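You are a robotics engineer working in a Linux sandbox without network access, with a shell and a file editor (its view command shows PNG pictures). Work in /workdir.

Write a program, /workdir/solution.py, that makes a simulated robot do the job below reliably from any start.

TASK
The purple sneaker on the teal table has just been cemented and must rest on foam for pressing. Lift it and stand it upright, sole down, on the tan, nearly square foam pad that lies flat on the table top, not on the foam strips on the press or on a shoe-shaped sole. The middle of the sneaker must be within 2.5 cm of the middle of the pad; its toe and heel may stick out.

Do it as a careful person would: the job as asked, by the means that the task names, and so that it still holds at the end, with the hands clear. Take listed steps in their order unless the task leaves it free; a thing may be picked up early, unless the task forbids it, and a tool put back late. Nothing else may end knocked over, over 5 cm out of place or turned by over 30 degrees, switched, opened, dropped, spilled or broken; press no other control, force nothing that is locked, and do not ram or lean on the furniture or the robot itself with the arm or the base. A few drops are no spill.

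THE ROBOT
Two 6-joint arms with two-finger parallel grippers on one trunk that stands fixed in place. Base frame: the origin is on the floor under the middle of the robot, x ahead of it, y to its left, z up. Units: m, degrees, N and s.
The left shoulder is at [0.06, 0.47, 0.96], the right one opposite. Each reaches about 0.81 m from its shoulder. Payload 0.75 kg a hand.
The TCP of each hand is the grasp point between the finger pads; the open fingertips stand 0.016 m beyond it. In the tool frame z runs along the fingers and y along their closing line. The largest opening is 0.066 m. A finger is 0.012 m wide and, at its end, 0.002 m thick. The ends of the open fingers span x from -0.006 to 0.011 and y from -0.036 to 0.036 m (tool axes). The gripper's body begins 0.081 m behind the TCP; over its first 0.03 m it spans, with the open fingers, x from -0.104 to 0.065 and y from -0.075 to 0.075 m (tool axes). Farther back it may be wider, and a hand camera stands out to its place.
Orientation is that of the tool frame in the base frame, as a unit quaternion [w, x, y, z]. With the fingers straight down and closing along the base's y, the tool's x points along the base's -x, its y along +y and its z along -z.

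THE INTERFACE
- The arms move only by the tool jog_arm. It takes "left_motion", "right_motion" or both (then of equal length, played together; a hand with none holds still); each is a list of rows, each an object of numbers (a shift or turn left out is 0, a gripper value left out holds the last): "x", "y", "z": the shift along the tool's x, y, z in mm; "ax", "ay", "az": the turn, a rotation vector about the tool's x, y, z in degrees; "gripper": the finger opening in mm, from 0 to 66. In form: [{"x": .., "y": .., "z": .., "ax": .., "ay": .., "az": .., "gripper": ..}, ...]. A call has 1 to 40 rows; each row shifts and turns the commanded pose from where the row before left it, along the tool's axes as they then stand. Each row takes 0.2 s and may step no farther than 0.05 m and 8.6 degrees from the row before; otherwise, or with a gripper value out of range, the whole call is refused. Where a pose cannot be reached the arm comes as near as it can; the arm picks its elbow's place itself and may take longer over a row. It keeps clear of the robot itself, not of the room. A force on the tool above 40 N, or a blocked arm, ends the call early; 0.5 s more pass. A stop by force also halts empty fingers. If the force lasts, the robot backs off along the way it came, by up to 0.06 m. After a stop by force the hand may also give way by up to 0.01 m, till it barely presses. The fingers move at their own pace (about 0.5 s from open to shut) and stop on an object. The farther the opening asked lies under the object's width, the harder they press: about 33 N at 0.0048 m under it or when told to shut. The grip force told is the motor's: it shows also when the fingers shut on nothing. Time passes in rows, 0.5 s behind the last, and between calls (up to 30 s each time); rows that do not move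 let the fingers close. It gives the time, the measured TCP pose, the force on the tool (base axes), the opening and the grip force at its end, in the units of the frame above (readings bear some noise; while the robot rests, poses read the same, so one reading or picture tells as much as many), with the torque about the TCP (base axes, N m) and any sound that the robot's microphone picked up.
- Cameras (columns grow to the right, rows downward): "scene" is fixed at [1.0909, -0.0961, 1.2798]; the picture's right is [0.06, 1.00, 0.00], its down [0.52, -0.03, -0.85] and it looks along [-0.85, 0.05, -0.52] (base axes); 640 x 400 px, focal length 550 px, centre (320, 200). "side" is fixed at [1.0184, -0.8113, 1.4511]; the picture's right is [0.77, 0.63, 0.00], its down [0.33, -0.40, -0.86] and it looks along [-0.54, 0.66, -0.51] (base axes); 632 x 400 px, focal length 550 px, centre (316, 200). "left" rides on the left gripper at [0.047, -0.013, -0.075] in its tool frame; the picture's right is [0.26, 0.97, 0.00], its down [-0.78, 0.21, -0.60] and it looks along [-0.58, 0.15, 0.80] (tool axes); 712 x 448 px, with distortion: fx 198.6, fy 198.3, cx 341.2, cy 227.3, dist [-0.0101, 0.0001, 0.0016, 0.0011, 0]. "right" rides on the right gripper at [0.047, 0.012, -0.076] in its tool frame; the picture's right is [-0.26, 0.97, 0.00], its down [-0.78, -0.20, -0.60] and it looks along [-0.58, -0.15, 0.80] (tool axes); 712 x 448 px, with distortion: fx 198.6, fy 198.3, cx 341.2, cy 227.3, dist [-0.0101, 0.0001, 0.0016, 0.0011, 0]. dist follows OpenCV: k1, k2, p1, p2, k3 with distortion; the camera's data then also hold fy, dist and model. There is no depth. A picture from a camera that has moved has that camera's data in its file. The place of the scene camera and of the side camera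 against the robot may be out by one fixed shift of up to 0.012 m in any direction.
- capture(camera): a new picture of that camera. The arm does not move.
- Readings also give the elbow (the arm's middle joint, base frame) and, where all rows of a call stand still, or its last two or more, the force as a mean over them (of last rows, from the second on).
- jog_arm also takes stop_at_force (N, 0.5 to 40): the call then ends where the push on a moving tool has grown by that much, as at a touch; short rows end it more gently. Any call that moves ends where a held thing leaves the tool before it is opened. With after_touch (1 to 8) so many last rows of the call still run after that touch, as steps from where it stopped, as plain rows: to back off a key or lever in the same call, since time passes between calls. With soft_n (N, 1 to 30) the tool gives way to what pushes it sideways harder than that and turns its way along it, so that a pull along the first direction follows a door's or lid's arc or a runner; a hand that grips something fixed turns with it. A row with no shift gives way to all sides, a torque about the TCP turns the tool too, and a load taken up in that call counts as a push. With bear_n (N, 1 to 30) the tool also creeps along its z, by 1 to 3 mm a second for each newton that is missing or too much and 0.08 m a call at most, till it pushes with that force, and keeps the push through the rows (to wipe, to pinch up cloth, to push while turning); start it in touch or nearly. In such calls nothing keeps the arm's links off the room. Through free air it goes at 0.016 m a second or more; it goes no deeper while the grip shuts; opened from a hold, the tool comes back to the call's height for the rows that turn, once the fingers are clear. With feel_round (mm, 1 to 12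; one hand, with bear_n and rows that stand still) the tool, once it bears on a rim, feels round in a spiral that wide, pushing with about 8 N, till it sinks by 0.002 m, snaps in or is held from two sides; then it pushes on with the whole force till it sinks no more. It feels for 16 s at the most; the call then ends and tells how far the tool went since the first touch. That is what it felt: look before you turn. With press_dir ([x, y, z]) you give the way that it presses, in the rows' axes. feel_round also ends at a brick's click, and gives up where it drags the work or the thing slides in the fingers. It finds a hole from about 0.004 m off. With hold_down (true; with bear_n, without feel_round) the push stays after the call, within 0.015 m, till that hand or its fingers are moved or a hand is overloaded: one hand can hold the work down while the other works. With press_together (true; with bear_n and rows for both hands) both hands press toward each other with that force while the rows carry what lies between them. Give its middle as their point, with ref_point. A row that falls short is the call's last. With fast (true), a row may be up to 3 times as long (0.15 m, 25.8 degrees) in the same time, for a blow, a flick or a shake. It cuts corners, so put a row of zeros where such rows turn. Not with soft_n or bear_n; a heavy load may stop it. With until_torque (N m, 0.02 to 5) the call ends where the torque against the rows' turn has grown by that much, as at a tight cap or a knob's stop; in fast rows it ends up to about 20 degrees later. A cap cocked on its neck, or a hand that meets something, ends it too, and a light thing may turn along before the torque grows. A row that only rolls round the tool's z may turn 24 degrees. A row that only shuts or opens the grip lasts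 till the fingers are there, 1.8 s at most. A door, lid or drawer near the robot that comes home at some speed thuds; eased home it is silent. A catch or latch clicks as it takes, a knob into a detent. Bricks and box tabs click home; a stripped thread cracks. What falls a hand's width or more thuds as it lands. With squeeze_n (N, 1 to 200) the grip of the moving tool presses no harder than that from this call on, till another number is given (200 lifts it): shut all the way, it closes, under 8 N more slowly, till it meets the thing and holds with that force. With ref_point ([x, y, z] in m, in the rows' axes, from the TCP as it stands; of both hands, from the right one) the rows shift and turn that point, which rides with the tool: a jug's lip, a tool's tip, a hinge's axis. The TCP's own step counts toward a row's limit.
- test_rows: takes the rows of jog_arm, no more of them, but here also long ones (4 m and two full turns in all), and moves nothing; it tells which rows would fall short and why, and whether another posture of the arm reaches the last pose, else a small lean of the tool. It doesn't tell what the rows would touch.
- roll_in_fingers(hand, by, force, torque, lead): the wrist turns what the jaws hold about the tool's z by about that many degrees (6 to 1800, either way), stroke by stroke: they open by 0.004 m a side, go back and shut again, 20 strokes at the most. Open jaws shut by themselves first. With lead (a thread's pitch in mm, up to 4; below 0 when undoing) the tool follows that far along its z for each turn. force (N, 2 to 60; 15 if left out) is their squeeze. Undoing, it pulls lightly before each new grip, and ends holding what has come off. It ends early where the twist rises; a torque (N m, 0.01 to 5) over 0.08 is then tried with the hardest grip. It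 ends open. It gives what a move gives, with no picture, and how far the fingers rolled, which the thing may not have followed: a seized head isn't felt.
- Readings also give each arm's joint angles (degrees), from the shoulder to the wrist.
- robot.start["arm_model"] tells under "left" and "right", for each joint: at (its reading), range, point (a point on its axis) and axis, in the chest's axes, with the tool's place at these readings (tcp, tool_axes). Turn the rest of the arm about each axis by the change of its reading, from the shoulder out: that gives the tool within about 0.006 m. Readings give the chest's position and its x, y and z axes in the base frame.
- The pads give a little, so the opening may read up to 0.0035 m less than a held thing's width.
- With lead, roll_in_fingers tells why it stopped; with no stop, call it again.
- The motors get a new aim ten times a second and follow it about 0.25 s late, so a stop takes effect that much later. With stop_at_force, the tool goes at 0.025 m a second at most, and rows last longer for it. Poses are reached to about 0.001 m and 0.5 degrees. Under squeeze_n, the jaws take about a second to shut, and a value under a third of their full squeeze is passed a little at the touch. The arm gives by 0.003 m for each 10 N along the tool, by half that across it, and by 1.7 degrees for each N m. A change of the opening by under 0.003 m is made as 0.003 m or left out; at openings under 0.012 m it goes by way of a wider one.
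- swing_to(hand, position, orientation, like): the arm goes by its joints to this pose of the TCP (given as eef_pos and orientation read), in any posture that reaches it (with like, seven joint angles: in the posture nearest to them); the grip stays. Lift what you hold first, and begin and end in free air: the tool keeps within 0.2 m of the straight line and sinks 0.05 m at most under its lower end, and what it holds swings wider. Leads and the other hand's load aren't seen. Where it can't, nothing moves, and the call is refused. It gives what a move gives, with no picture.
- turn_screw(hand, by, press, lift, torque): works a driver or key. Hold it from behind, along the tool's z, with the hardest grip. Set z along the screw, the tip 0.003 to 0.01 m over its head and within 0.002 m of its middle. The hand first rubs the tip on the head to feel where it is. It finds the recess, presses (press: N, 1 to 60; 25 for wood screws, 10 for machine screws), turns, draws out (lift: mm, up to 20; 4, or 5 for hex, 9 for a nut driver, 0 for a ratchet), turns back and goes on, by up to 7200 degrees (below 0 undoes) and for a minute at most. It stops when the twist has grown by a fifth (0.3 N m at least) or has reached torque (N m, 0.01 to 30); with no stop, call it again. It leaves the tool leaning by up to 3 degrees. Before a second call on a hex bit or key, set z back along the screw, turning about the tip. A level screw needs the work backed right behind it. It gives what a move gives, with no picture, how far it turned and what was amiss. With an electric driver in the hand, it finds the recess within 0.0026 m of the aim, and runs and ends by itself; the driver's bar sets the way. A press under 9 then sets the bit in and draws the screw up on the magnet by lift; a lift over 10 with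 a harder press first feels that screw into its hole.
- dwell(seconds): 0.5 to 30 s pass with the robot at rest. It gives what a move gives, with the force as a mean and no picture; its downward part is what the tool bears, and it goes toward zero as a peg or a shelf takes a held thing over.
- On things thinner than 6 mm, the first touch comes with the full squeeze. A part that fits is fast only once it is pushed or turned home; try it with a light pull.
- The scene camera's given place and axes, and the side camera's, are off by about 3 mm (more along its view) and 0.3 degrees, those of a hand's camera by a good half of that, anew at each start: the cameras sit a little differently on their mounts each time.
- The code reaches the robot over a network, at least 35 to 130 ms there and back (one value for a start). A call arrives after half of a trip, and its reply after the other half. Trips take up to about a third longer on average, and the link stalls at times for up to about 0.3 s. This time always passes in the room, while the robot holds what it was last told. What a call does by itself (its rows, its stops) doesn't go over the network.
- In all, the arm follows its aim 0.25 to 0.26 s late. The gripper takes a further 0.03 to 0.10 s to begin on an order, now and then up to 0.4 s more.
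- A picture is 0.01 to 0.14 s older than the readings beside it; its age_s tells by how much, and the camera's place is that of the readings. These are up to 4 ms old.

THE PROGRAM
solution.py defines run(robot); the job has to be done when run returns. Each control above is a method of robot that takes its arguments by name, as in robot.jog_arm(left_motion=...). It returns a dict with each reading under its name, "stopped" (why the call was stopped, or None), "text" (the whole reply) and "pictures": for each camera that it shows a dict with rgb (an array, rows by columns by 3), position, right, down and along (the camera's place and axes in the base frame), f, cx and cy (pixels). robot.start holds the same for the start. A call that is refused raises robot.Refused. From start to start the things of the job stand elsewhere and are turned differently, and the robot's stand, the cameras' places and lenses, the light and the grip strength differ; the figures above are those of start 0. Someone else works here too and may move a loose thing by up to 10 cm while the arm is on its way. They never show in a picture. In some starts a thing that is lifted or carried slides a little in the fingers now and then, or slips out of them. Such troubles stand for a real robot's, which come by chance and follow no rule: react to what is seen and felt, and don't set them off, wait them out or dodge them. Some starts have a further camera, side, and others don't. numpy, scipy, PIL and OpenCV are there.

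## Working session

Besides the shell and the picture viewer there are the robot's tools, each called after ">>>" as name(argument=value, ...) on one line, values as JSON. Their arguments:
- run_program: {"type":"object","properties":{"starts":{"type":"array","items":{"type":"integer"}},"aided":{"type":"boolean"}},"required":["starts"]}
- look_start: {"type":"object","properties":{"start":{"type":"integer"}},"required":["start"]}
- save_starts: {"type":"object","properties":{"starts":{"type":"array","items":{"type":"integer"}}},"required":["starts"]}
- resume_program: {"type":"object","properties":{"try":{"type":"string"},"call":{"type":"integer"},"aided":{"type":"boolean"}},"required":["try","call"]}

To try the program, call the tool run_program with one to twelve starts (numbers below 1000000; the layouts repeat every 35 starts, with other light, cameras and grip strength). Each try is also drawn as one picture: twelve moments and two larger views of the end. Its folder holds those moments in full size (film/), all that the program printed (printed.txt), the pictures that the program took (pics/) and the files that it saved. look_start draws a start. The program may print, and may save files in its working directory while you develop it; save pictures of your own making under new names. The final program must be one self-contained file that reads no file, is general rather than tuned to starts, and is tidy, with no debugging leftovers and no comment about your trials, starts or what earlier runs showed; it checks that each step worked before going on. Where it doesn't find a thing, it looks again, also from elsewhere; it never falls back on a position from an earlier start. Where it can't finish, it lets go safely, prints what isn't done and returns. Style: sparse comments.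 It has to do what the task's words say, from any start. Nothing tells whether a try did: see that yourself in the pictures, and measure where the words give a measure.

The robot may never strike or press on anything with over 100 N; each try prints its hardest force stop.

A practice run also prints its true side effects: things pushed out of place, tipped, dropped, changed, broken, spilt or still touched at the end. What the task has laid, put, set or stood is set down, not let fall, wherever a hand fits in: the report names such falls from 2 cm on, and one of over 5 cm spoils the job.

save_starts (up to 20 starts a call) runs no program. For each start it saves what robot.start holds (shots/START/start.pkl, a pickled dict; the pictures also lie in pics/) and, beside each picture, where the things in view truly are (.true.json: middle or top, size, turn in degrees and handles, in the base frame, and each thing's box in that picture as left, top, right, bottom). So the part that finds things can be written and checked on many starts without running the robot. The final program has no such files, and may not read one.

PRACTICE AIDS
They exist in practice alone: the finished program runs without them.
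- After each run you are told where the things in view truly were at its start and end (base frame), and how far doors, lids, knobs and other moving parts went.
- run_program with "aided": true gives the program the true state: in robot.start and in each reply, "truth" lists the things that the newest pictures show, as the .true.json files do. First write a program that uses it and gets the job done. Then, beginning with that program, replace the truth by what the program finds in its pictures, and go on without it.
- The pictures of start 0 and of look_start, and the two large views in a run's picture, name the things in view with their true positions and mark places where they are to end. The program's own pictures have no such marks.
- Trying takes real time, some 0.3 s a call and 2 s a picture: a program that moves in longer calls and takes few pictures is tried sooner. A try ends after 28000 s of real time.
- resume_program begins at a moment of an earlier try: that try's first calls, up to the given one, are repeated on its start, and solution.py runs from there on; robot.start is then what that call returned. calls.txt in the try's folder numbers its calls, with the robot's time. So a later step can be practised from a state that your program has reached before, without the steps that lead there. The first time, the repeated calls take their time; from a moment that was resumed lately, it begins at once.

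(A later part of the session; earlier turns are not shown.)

View /workdir/runs/021_start106/film.png

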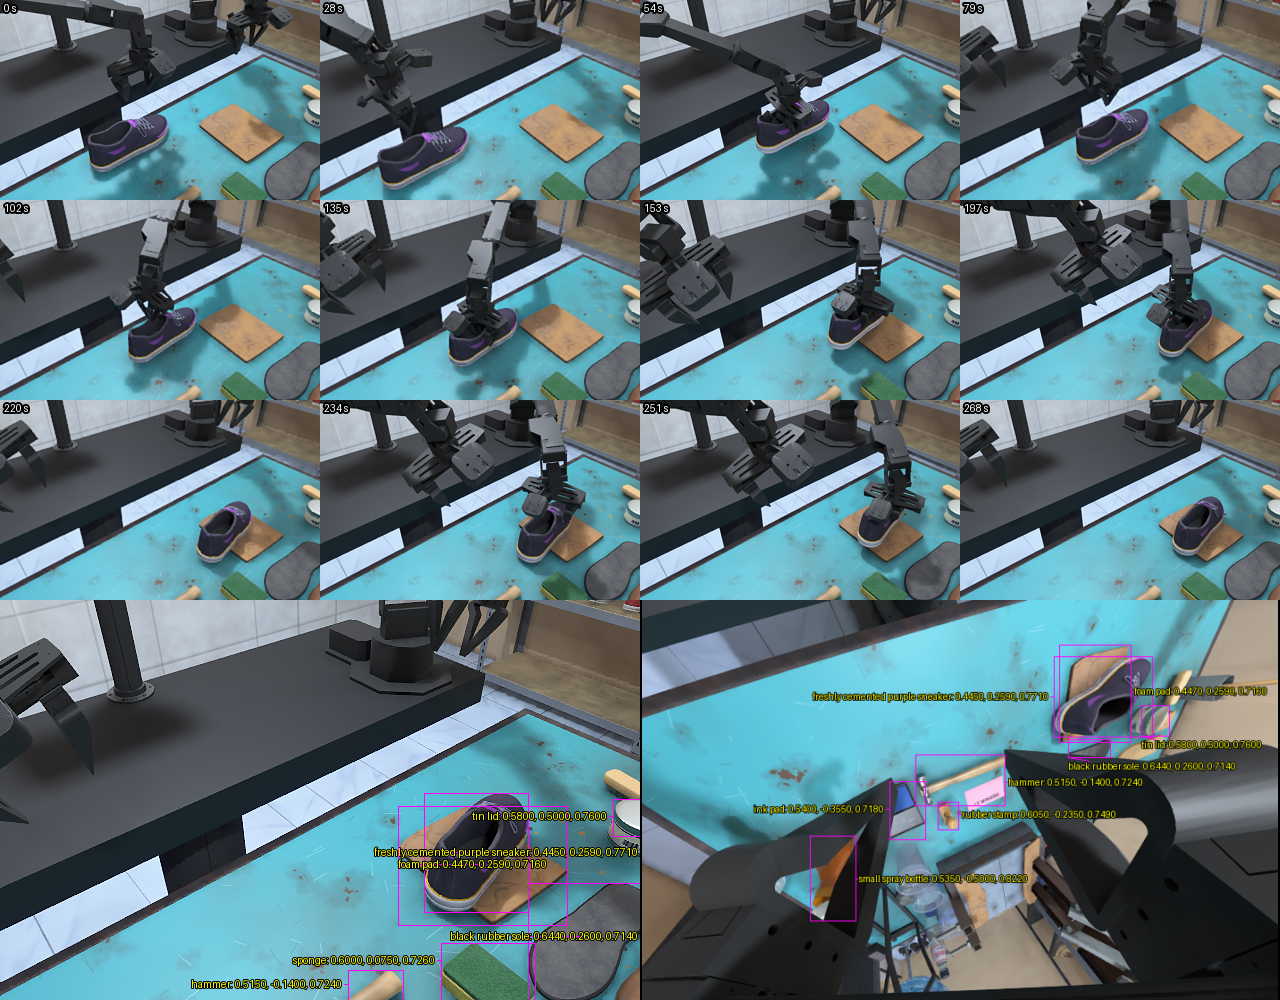

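>>> run_program(starts=[117,118,119,120,121,122,123,124,125,126,127,128])

```text
start 117: the program ran to its end; ended at 121 s after 112 calls; force stops 0; side effects: none; picture: runs/022_start117/film.png
truly, at the start (base frame, m): freshly cemented purple sneaker middle [0.338, -0.144, 0.759], turned 90.0 degrees; foam pad middle [0.33, 0.108, 0.716], turned -90.0 degrees; hammer middle [0.565, -0.29, 0.724], turned -92.0 degrees; sponge middle [0.65, -0.075, 0.726]; tin lid middle [0.63, 0.35, 0.76], turned -100.0 degrees; index card middle [0.658, -0.25, 0.711], turned -90.0 degrees; cement tin middle [0.63, 0.35, 0.736], turned -100.0 degrees; black rubber sole middle [0.694, 0.11, 0.714], turned -90.0 degrees; rubber stamp middle [0.655, -0.385, 0.749], turned -180.0 degrees; nail brush middle [0.565, 0.455, 0.727], turned 170.0 degrees
truly, at the end (base frame, m): freshly cemented purple sneaker middle [0.327, 0.112, 0.771], turned 93.0 degrees; foam pad middle [0.33, 0.109, 0.716], turned -90.0 degrees; hammer middle [0.565, -0.29, 0.724], turned -92.0 degrees; tin lid middle [0.63, 0.35, 0.76], turned -100.0 degrees; nail brush middle [0.565, 0.455, 0.727], turned 170.0 degrees; cement tin middle [0.63, 0.35, 0.736], turned -100.0 degrees
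Trying again: the sneaker has slid in the fingers
Done: the sneaker stands on the pad, 4 mm from its middle.

start 118: the program ran to its end; ended at 96 s after 90 calls; force stops 0; side effects: none; picture: runs/022_start118/film.png
truly, at the start (base frame, m): freshly cemented purple sneaker middle [0.319, -0.288, 0.759], turned 90.0 degrees; foam pad middle [0.325, 0.086, 0.716], turned 96.0 degrees; hammer middle [0.515, -0.19, 0.724], turned -92.0 degrees; sponge middle [0.6, 0.025, 0.726]; ink pad middle [0.54, -0.405, 0.718], turned -90.0 degrees; small spray bottle middle [0.535, -0.55, 0.822], turned -70.0 degrees; rubber stamp middle [0.605, -0.285, 0.749], turned -180.0 degrees; black rubber sole middle [0.644, 0.21, 0.714], turned -90.0 degrees; index card middle [0.608, -0.15, 0.711], turned -90.0 degrees; plastic cup middle [0.685, -0.435, 0.77], turned 90.0 degrees
truly, at the end (base frame, m): freshly cemented purple sneaker middle [0.316, 0.088, 0.771], turned 82.0 degrees; foam pad middle [0.325, 0.086, 0.716], turned 96.0 degrees; small spray bottle trigger middle [0.525, -0.521, 0.89], turned to -0.0 degrees (shut 0.0, open 20.0); hammer middle [0.515, -0.19, 0.724], turned -92.0 degrees; ink pad middle [0.54, -0.405, 0.718], turned -90.0 degrees; tin lid middle [0.58, 0.45, 0.76], turned -100.0 degrees; rubber stamp middle [0.605, -0.285, 0.749], turned -180.0 degrees; cement tin middle [0.58, 0.45, 0.736], turned -100.0 degrees; small spray bottle middle [0.535, -0.55, 0.822], turned -70.0 degrees; index card middle [0.608, -0.15, 0.711], turned -90.0 degrees
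truly, parts that move: small spray bottle trigger turns from 0 (shut) to 20 (open) degrees: -0 at the start, -0 to -0 on the way, -0 at the end
Done: the sneaker stands on the pad, 8 mm from its middle.

start 119: the program ran to its end; ended at 145 s after 117 calls; force stops 0; side effects: none; picture: runs/022_start119/film.png
truly, at the start (base frame, m): freshly cemented purple sneaker middle [0.299, -0.195, 0.759], turned 90.0 degrees; foam pad middle [0.332, 0.148, 0.716], turned 178.0 degrees; hammer middle [0.565, -0.19, 0.724], turned -92.0 degrees; sponge middle [0.65, 0.025, 0.726]; black rubber sole middle [0.694, 0.21, 0.714], turned -90.0 degrees; small spray bottle trigger middle [0.575, -0.521, 0.89], turned to -0.0 degrees (shut 0.0, open 20.0); rubber stamp middle [0.655, -0.285, 0.749], turned -180.0 degrees; ink pad middle [0.59, -0.405, 0.718], turned -90.0 degrees; index card middle [0.658, -0.15, 0.711], turned -90.0 degrees; tin lid middle [0.63, 0.45, 0.76], turned -100.0 degrees; cement tin middle [0.63, 0.45, 0.736], turned -100.0 degrees
truly, at the end (base frame, m): freshly cemented purple sneaker middle [0.339, 0.141, 0.771], turned 81.0 degrees; foam pad middle [0.332, 0.148, 0.716], turned 178.0 degrees; small spray bottle trigger middle [0.575, -0.521, 0.89], turned to -0.0 degrees (shut 0.0, open 20.0); hammer middle [0.565, -0.19, 0.724], turned -92.0 degrees; ink pad middle [0.59, -0.405, 0.718], turned -90.0 degrees; tin lid middle [0.63, 0.45, 0.76], turned -100.0 degrees; rubber stamp middle [0.655, -0.285, 0.749], turned -180.0 degrees
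truly, parts that move: small spray bottle trigger turns from 0 (shut) to 20 (open) degrees: -0 at the start, -0 to -0 on the way, -0 at the end
Trying again: the sneaker has slid in the fingers
Done: the sneaker stands on the pad, 10 mm from its middle.

start 120: the program ran to its end; ended at 102 s after 89 calls; force stops 0; side effects: none; picture: runs/022_start120/film.png
truly, at the start (base frame, m): freshly cemented purple sneaker middle [0.342, -0.222, 0.759], turned 90.0 degrees; foam pad middle [0.37, 0.101, 0.716], turned -81.0 degrees; hammer middle [0.465, -0.24, 0.724], turned -92.0 degrees; index card middle [0.558, -0.2, 0.711], turned -90.0 degrees; rubber stamp middle [0.555, -0.335, 0.749], turned -180.0 degrees; sponge middle [0.55, -0.025, 0.726]; ink pad middle [0.49, -0.455, 0.718], turned -90.0 degrees; black rubber sole middle [0.594, 0.16, 0.714], turned -90.0 degrees; plastic cup middle [0.635, -0.485, 0.77], turned 90.0 degrees; small spray bottle middle [0.485, -0.6, 0.822], turned -70.0 degrees; tin lid middle [0.53, 0.4, 0.76], turned -100.0 degrees
truly, at the end (base frame, m): freshly cemented purple sneaker middle [0.373, 0.099, 0.771], turned 98.0 degrees; foam pad middle [0.37, 0.101, 0.716], turned -81.0 degrees; hammer middle [0.465, -0.24, 0.724], turned -92.0 degrees; small spray bottle trigger middle [0.475, -0.571, 0.89], turned to -0.0 degrees (shut 0.0, open 20.0); tin lid middle [0.53, 0.4, 0.76], turned -100.0 degrees; rubber stamp middle [0.555, -0.335, 0.749], turned -180.0 degrees; cement tin middle [0.53, 0.4, 0.736], turned -100.0 degrees; ink pad middle [0.49, -0.455, 0.718], turned -90.0 degrees; index card middle [0.558, -0.2, 0.711], turned -90.0 degrees; nail brush middle [0.465, 0.505,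 0.727], turned 170.0 degrees; black rubber sole middle [0.594, 0.16, 0.714], turned -90.0 degrees; small spray bottle middle [0.485, -0.6, 0.822], turned -70.0 degrees
truly, parts that move: small spray bottle trigger turns from 0 (shut) to 20 (open) degrees: -0 at the start, -0 to -0 on the way, -0 at the end
Done: the sneaker stands on the pad, 4 mm from its middle.

start 121: the program ran to its end; ended at 83 s after 76 calls; force stops 0; side effects: none; picture: runs/022_start121/film.png
truly, at the start (base frame, m): freshly cemented purple sneaker middle [0.271, -0.162, 0.759], turned 90.0 degrees; foam pad middle [0.335, 0.128, 0.716], turned 54.0 degrees; hammer middle [0.515, -0.24, 0.724], turned -92.0 degrees; sponge middle [0.6, -0.025, 0.726]; black rubber sole middle [0.644, 0.16, 0.714], turned -90.0 degrees; index card middle [0.608, -0.2, 0.711], turned -90.0 degrees; rubber stamp middle [0.605, -0.335, 0.749], turned -180.0 degrees; tin lid middle [0.58, 0.4, 0.76], turned -100.0 degrees; ink pad middle [0.54, -0.455, 0.718], turned -90.0 degrees; cement tin middle [0.58, 0.4, 0.736], turned -100.0 degrees; small spray bottle trigger middle [0.525, -0.571, 0.89], turned to -0.0 degrees (shut 0.0, open 20.0); brown soleless shoe middle [0.751, 0.17, 0.75], turned -89.0 degrees
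truly, at the end (base frame, m): freshly cemented purple sneaker middle [0.339, 0.129, 0.771], turned 72.0 degrees; foam pad middle [0.335, 0.129, 0.716], turned 54.0 degrees; hammer middle [0.515, -0.24, 0.724], turned -92.0 degrees; small spray bottle trigger middle [0.525, -0.571, 0.89], turned to -0.0 degrees (shut 0.0, open 20.0); tin lid middle [0.58, 0.4, 0.76], turned -100.0 degrees; cement tin middle [0.58, 0.4, 0.736], turned -100.0 degrees; rubber stamp middle [0.605, -0.335, 0.749], turned -180.0 degrees; ink pad middle [0.54, -0.455, 0.718], turned -90.0 degrees; nail brush middle [0.515, 0.505, 0.727], turned 170.0 degrees; index card middle [0.608, -0.2, 0.711], turned -90.0 degrees
truly, parts that move: small spray bottle trigger turns from 0 (shut) to 20 (open) degrees: -0 at the start, -0 to -0 on the way, -0 at the end
Done: the sneaker stands on the pad, 4 mm from its middle.

start 122: the program ran to its end; ended at 83 s after 75 calls; force stops 0; side effects: none; picture: runs/022_start122/film.png
truly, at the start (base frame, m): freshly cemented purple sneaker middle [0.37, -0.249, 0.759], turned 90.0 degrees; foam pad middle [0.375, 0.091, 0.716], turned 159.0 degrees; hammer middle [0.515, -0.24, 0.724], turned -92.0 degrees; rubber stamp middle [0.605, -0.335, 0.749], turned -180.0 degrees; index card middle [0.608, -0.2, 0.711], turned -90.0 degrees; ink pad middle [0.54, -0.455, 0.718], turned -90.0 degrees; sponge middle [0.6, -0.025, 0.726]; small spray bottle trigger middle [0.525, -0.571, 0.89], turned to -0.0 degrees (shut 0.0, open 20.0); black rubber sole middle [0.644, 0.16, 0.714], turned -90.0 degrees
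truly, at the end (base frame, m): freshly cemented purple sneaker middle [0.373, 0.09, 0.771], turned 76.0 degrees; foam pad middle [0.375, 0.091, 0.716], turned 159.0 degrees; hammer middle [0.515, -0.24, 0.724], turned -92.0 degrees; tin lid middle [0.58, 0.4, 0.76], turned -100.0 degrees; small spray bottle trigger middle [0.525, -0.571, 0.89], turned to -0.0 degrees (shut 0.0, open 20.0); cement tin middle [0.58, 0.4, 0.736], turned -100.0 degrees; rubber stamp middle [0.605, -0.335, 0.749], turned -180.0 degrees; ink pad middle [0.54, -0.455, 0.718], turned -90.0 degrees; nail brush middle [0.515, 0.505, 0.727], turned 170.0 degrees; index card middle [0.608, -0.2, 0.711], turned -90.0 degrees
truly, parts that move: small spray bottle trigger turns from 0 (shut) to 20 (open) degrees: -0 at the start, -0 to -0 on the way, -0 at the end
Done: the sneaker stands on the pad, 0 mm from its middle.

start 123: the program ran to its end; ended at 144 s after 140 calls; force stops 1, the hardest at 40 N; side effects: none; picture: runs/022_start123/film.png
truly, at the start (base frame, m): freshly cemented purple sneaker middle [0.343, -0.237, 0.759], turned 90.0 degrees; foam pad middle [0.262, 0.203, 0.716], turned -69.0 degrees; small spray bottle trigger middle [0.475, -0.471, 0.89], turned to -0.0 degrees (shut 0.0, open 20.0); rubber stamp middle [0.555, -0.235, 0.749], turned -180.0 degrees; ink pad middle [0.49, -0.355, 0.718], turned -90.0 degrees; plastic cup middle [0.635, -0.385, 0.77], turned 90.0 degrees; hammer middle [0.465, -0.14, 0.724], turned -92.0 degrees; small spray bottle middle [0.485, -0.5, 0.822], turned -70.0 degrees; sponge middle [0.55, 0.075, 0.726]; lid middle [0.615, -0.53, 0.776], turned 90.0 degrees; index card middle [0.558, -0.1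, 0.711], turned -90.0 degrees; plastic cup middle [0.75, -0.385, 0.77], turned 90.0 degrees; tub middle [0.615, -0.53, 0.744], turned 90.0 degrees; black rubber sole middle [0.594, 0.26, 0.714], turned -90.0 degrees; brown soleless shoe middle [0.701, 0.27, 0.75], turned -89.0 degrees; drinking water bottle middle [0.49, -0.67, 0.809], turned -90.0 degrees
truly, at the end (base frame, m): freshly cemented purple sneaker middle [0.26, 0.201, 0.771], turned 84.0 degrees; foam pad middle [0.262, 0.203, 0.716], turned -69.0 degrees; small spray bottle trigger middle [0.475, -0.471, 0.89], turned to -0.0 degrees (shut 0.0, open 20.0); hammer middle [0.465, -0.14, 0.724], turned -92.0 degrees; ink pad middle [0.49, -0.355, 0.718], turned -90.0 degrees; small spray bottle middle [0.485, -0.5, 0.822], turned -70.0 degrees; rubber stamp middle [0.555, -0.235, 0.749], turned -180.0 degrees; tin lid middle [0.53, 0.5, 0.76], turned -100.0 degrees; black rubber sole middle [0.594, 0.26, 0.714], turned -90.0 degrees; plastic cup middle [0.635, -0.385, 0.77], turned 90.0 degrees; sponge middle [0.55, 0.075, 0.726]; cement tin middle [0.53, 0.5, 0.736], turned -100.0 degrees; index card middle [0.558, -0.1, 0.711], turned -90.0 degrees; lid middle [0.49, -0.67, 0.903], turned -90.0 degrees
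truly, parts that move: small spray bottle trigger turns from 0 (shut) to 20 (open) degrees: -0 at the start, -0 to -0 on the way, -0 at the end; rear lock pin slides from 36 (shut) to 0 (open) mm: 0 at the start, 0 to 0 on the way, 0 at the end
Done: the sneaker stands on the pad, 2 mm from its middle.

start 124: the program ran to its end; ended at 159 s after 154 calls; force stops 0; side effects: none; picture: runs/022_start124/film.png
truly, at the start (base frame, m): freshly cemented purple sneaker middle [0.282, -0.115, 0.759], turned 90.0 degrees; foam pad middle [0.333, 0.299, 0.716], turned -86.0 degrees; sponge middle [0.55, 0.025, 0.726]; hammer middle [0.465, -0.19, 0.724], turned -92.0 degrees; index card middle [0.558, -0.15, 0.711], turned -90.0 degrees; tin lid middle [0.53, 0.45, 0.76], turned -100.0 degrees; cement tin middle [0.53, 0.45, 0.736], turned -100.0 degrees; black rubber sole middle [0.594, 0.21, 0.714], turned -90.0 degrees; rubber stamp middle [0.555, -0.285, 0.749], turned -180.0 degrees; nail brush middle [0.465, 0.555, 0.727], turned 170.0 degrees
truly, at the end (base frame, m): freshly cemented purple sneaker middle [0.327, 0.292, 0.771], turned 86.0 degrees; foam pad middle [0.333, 0.299, 0.716], turned -86.0 degrees; small spray bottle trigger middle [0.475, -0.521, 0.89], turned to -0.0 degrees (shut 0.0, open 20.0); hammer middle [0.465, -0.19, 0.724], turned -92.0 degrees; rubber stamp middle [0.555, -0.285, 0.749], turned -180.0 degrees; ink pad middle [0.49, -0.405, 0.718], turned -90.0 degrees; tin lid middle [0.53, 0.45, 0.76], turned -100.0 degrees; small spray bottle middle [0.485, -0.55, 0.822], turned -70.0 degrees; cement tin middle [0.53, 0.45, 0.736], turned -100.0 degrees; index card middle [0.558, -0.15, 0.711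], turned -90.0 degrees; black rubber sole middle [0.594, 0.21, 0.714], turned -90.0 degrees; plastic cup middle [0.635, -0.435, 0.77], turned 90.0 degrees; nail brush middle [0.465, 0.555, 0.727], turned 170.0 degrees
truly, parts that move: small spray bottle trigger turns from 0 (shut) to 20 (open) degrees: -0 at the start, -0 to -0 on the way, -0 at the end
Trying again: the sneaker has slid in the fingers
Done: the sneaker stands on the pad, 9 mm from its middle.

start 125: the program ran to its end; ended at 120 s after 117 calls; force stops 0; side effects: none; picture: runs/022_start125/film.png
truly, at the start (base frame, m): freshly cemented purple sneaker middle [0.277, -0.074, 0.759], turned 90.0 degrees; foam pad middle [0.379, 0.224, 0.716], turned 142.0 degrees; sponge middle [0.55, 0.025, 0.726]; index card middle [0.558, -0.15, 0.711], turned -90.0 degrees; hammer middle [0.465, -0.19, 0.724], turned -92.0 degrees; rubber stamp middle [0.555, -0.285, 0.749], turned -180.0 degrees; tin lid middle [0.53, 0.45, 0.76], turned -100.0 degrees; black rubber sole middle [0.594, 0.21, 0.714], turned -90.0 degrees; ink pad middle [0.49, -0.405, 0.718], turned -90.0 degrees; cement tin middle [0.53, 0.45, 0.736], turned -100.0 degrees; small spray bottle trigger middle [0.475, -0.521, 0.89], turned to -0.0 degrees (shut 0.0, open 20.0); plastic cup middle [0.635, -0.435, 0.77], turned 90.0 degrees
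truly, at the end (base frame, m): freshly cemented purple sneaker middle [0.371, 0.224, 0.771], turned 90.0 degrees; foam pad middle [0.379, 0.224, 0.716], turned 142.0 degrees; small spray bottle trigger middle [0.475, -0.521, 0.89], turned to -0.0 degrees (shut 0.0, open 20.0); hammer middle [0.465, -0.19, 0.724], turned -92.0 degrees; rubber stamp middle [0.555, -0.285, 0.749], turned -180.0 degrees; ink pad middle [0.49, -0.405, 0.718], turned -90.0 degrees; tin lid middle [0.53, 0.45, 0.76], turned -100.0 degrees; cement tin middle [0.53, 0.45, 0.736], turned -100.0 degrees; small spray bottle middle [0.485, -0.55, 0.822], turned -70.0 degrees; index card middle [0.558, -0.15, 0.711], turned -90.0 degrees; black rubber sole middle [0.594, 0.21, 0.714], turned -90.0 degrees; plastic cup middle [0.635, -0.435, 0.77], turned 90.0 degrees; nail brush middle [0.465, 0.555, 0.727], turned 170.0 degrees
truly, parts that move: small spray bottle trigger turns from 0 (shut) to 20 (open) degrees: -0 at the start, -0 to -0 on the way, -0 at the end
Done: the sneaker stands on the pad, 7 mm from its middle.

start 126: the program ran to its end; ended at 129 s after 121 calls; force stops 0; side effects: none; picture: runs/022_start126/film.png
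truly, at the start (base frame, m): freshly cemented purple sneaker middle [0.307, -0.27, 0.759], turned 90.0 degrees; foam pad middle [0.371, 0.193, 0.716], turned 93.0 degrees; hammer middle [0.515, -0.19, 0.724], turned -92.0 degrees; rubber stamp middle [0.605, -0.285, 0.749], turned -180.0 degrees; index card middle [0.608, -0.15, 0.711], turned -90.0 degrees; ink pad middle [0.54, -0.405, 0.718], turned -90.0 degrees; small spray bottle trigger middle [0.525, -0.521, 0.89], turned to -0.0 degrees (shut 0.0, open 20.0); sponge middle [0.6, 0.025, 0.726]; small spray bottle middle [0.535, -0.55, 0.822], turned -70.0 degrees; plastic cup middle [0.685, -0.435, 0.77], turned 90.0 degrees; black rubber sole middle [0.644, 0.21, 0.714], turned -90.0 degrees
truly, at the end (base frame, m): freshly cemented purple sneaker middle [0.372, 0.189, 0.771], turned 103.0 degrees; foam pad middle [0.37, 0.195, 0.716], turned 94.0 degrees; small spray bottle trigger middle [0.525, -0.521, 0.89], turned to -0.0 degrees (shut 0.0, open 20.0); hammer middle [0.515, -0.19, 0.724], turned -92.0 degrees; ink pad middle [0.54, -0.405, 0.718], turned -90.0 degrees; rubber stamp middle [0.605, -0.285, 0.749], turned -180.0 degrees; tin lid middle [0.58, 0.45, 0.76], turned -100.0 degrees; small spray bottle middle [0.535, -0.55, 0.822], turned -70.0 degrees; cement tin middle [0.58, 0.45, 0.736], turned -100.0 degrees; index card middle [0.608, -0.15, 0.711], turned -90.0 degrees
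truly, parts that move: small spray bottle trigger turns from 0 (shut) to 20 (open) degrees: -0 at the start, -0 to -0 on the way, -0 at the end
Done: the sneaker stands on the pad, 8 mm from its middle.

start 127: the program ran to its end; ended at 126 s after 120 calls; force stops 0; side effects: none; picture: runs/022_start127/film.png
truly, at the start (base frame, m): freshly cemented purple sneaker middle [0.299, -0.09, 0.759], turned 90.0 degrees; foam pad middle [0.286, 0.237, 0.716], turned 6.0 degrees; tin lid middle [0.53, 0.45, 0.76], turned -100.0 degrees; cement tin middle [0.53, 0.45, 0.736], turned -100.0 degrees; sponge middle [0.55, 0.025, 0.726]; hammer middle [0.465, -0.19, 0.724], turned -92.0 degrees; nail brush middle [0.465, 0.555, 0.727], turned 170.0 degrees; index card middle [0.558, -0.15, 0.711], turned -90.0 degrees; black rubber sole middle [0.594, 0.21, 0.714], turned -90.0 degrees; rubber stamp middle [0.555, -0.285, 0.749], turned -180.0 degrees; sanding block middle [0.575, 0.555, 0.723], turned 90.0 degrees; glue brush middle [0.49, 0.677, 0.802], turned 91.0 degrees; brush pot middle [0.49, 0.65, 0.755], turned 90.0 degrees; brown soleless shoe middle [0.701, 0.22, 0.75], turned -89.0 degrees; ink pad middle [0.49, -0.405, 0.718], turned -90.0 degrees; brown rubber sole middle [0.681, 0.52, 0.714], turned -90.0 degrees
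truly, at the end (base frame, m): freshly cemented purple sneaker middle [0.286, 0.239, 0.771], turned 104.0 degrees; foam pad middle [0.286, 0.237, 0.716], turned 6.0 degrees; small spray bottle trigger middle [0.475, -0.521, 0.89], turned to -0.0 degrees (shut 0.0, open 20.0); hammer middle [0.465, -0.19, 0.724], turned -92.0 degrees; ink pad middle [0.49, -0.405, 0.718], turned -90.0 degrees; rubber stamp middle [0.555, -0.285, 0.749], turned -180.0 degrees; tin lid middle [0.53, 0.45, 0.76], turned -100.0 degrees; small spray bottle middle [0.485, -0.55, 0.822], turned -70.0 degrees; cement tin middle [0.53, 0.45, 0.736], turned -100.0 degrees; black rubber sole middle [0.594, 0.21, 0.714], turned -90.0 degrees; index card middle [0.558, -0.15, 0.711], turned -90.0 degrees; nail brush middle [0.465, 0.555, 0.727], turned 170.0 degrees; plastic cup middle [0.635, -0.435, 0.77], turned 90.0 degrees
truly, parts that move: small spray bottle trigger turns from 0 (shut) to 20 (open) degrees: -0 at the start, -0 to -0 on the way, -0 at the end
Done: the sneaker stands on the pad, 2 mm from its middle.

start 128: the program ran to its end; ended at 135 s after 123 calls; force stops 0; side effects: none; picture: runs/022_start128/film.png
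truly, at the start (base frame, m): freshly cemented purple sneaker middle [0.344, -0.338, 0.759], turned 90.0 degrees; foam pad middle [0.299, 0.255, 0.716], turned -171.0 degrees; rubber stamp middle [0.555, -0.335, 0.749], turned -180.0 degrees; hammer middle [0.465, -0.24, 0.724], turned -92.0 degrees; index card middle [0.558, -0.2, 0.711], turned -90.0 degrees; ink pad middle [0.49, -0.455, 0.718], turned -90.0 degrees; small spray bottle trigger middle [0.475, -0.571, 0.89], turned to -0.0 degrees (shut 0.0, open 20.0); plastic cup middle [0.635, -0.485, 0.77], turned 90.0 degrees; black rubber sole middle [0.594, 0.16, 0.714], turned -90.0 degrees; sponge middle [0.55, -0.025, 0.726]; tin lid middle [0.53, 0.4, 0.76], turned -100.0 degrees; small spray bottle middle [0.485, -0.6, 0.822], turned -70.0 degrees; cement tin middle [0.53, 0.4, 0.736], turned -100.0 degrees; plastic cup middle [0.75, -0.485, 0.77], turned 90.0 degrees; brown soleless shoe middle [0.701, 0.17, 0.75], turned -89.0 degrees; lid middle [0.615, -0.63, 0.776], turned 90.0 degrees
truly, at the end (base frame, m): freshly cemented purple sneaker middle [0.298, 0.253, 0.771], turned 85.0 degrees; foam pad middle [0.299, 0.255, 0.716], turned -171.0 degrees; hammer middle [0.465, -0.24, 0.724], turned -92.0 degrees; small spray bottle trigger middle [0.475, -0.571, 0.89], turned to -0.0 degrees (shut 0.0, open 20.0); tin lid middle [0.53, 0.4, 0.76], turned -100.0 degrees; rubber stamp middle [0.555, -0.335, 0.749], turned -180.0 degrees; cement tin middle [0.53, 0.4, 0.736], turned -100.0 degrees; ink pad middle [0.49, -0.455, 0.718], turned -90.0 degrees; index card middle [0.558, -0.2, 0.711], turned -90.0 degrees; nail brush middle [0.465, 0.505, 0.727], turned 170.0 degrees; black rubber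 sole middle [0.594, 0.16, 0.714], turned -90.0 degrees; small spray bottle middle [0.485, -0.6, 0.822], turned -70.0 degrees
truly, parts that move: small spray bottle trigger turns from 0 (shut) to 20 (open) degrees: -0 at the start, -0 to -0 on the way, -0 at the end
Done: the sneaker stands on the pad, 1 mm from its middle.
```

```bash
cd /workdir; cat runs/022_start123/printed.txt; grep -v capture runs/022_start123/calls.txt | grep -v "jog_arm$" | head; ls runs/022_start123/film; cmp solution.py runs/022_start123/solution.py && echo same
```

```text
Done: the sneaker stands on the pad, 2 mm from its middle.
00_0s.png
01_14s.png
02_29s.png
03_42s.png
04_56s.png
05_68s.png
06_80s.png
07_93s.png
08_108s.png
09_118s.png
10_131s.png
11_144s.png
same
```

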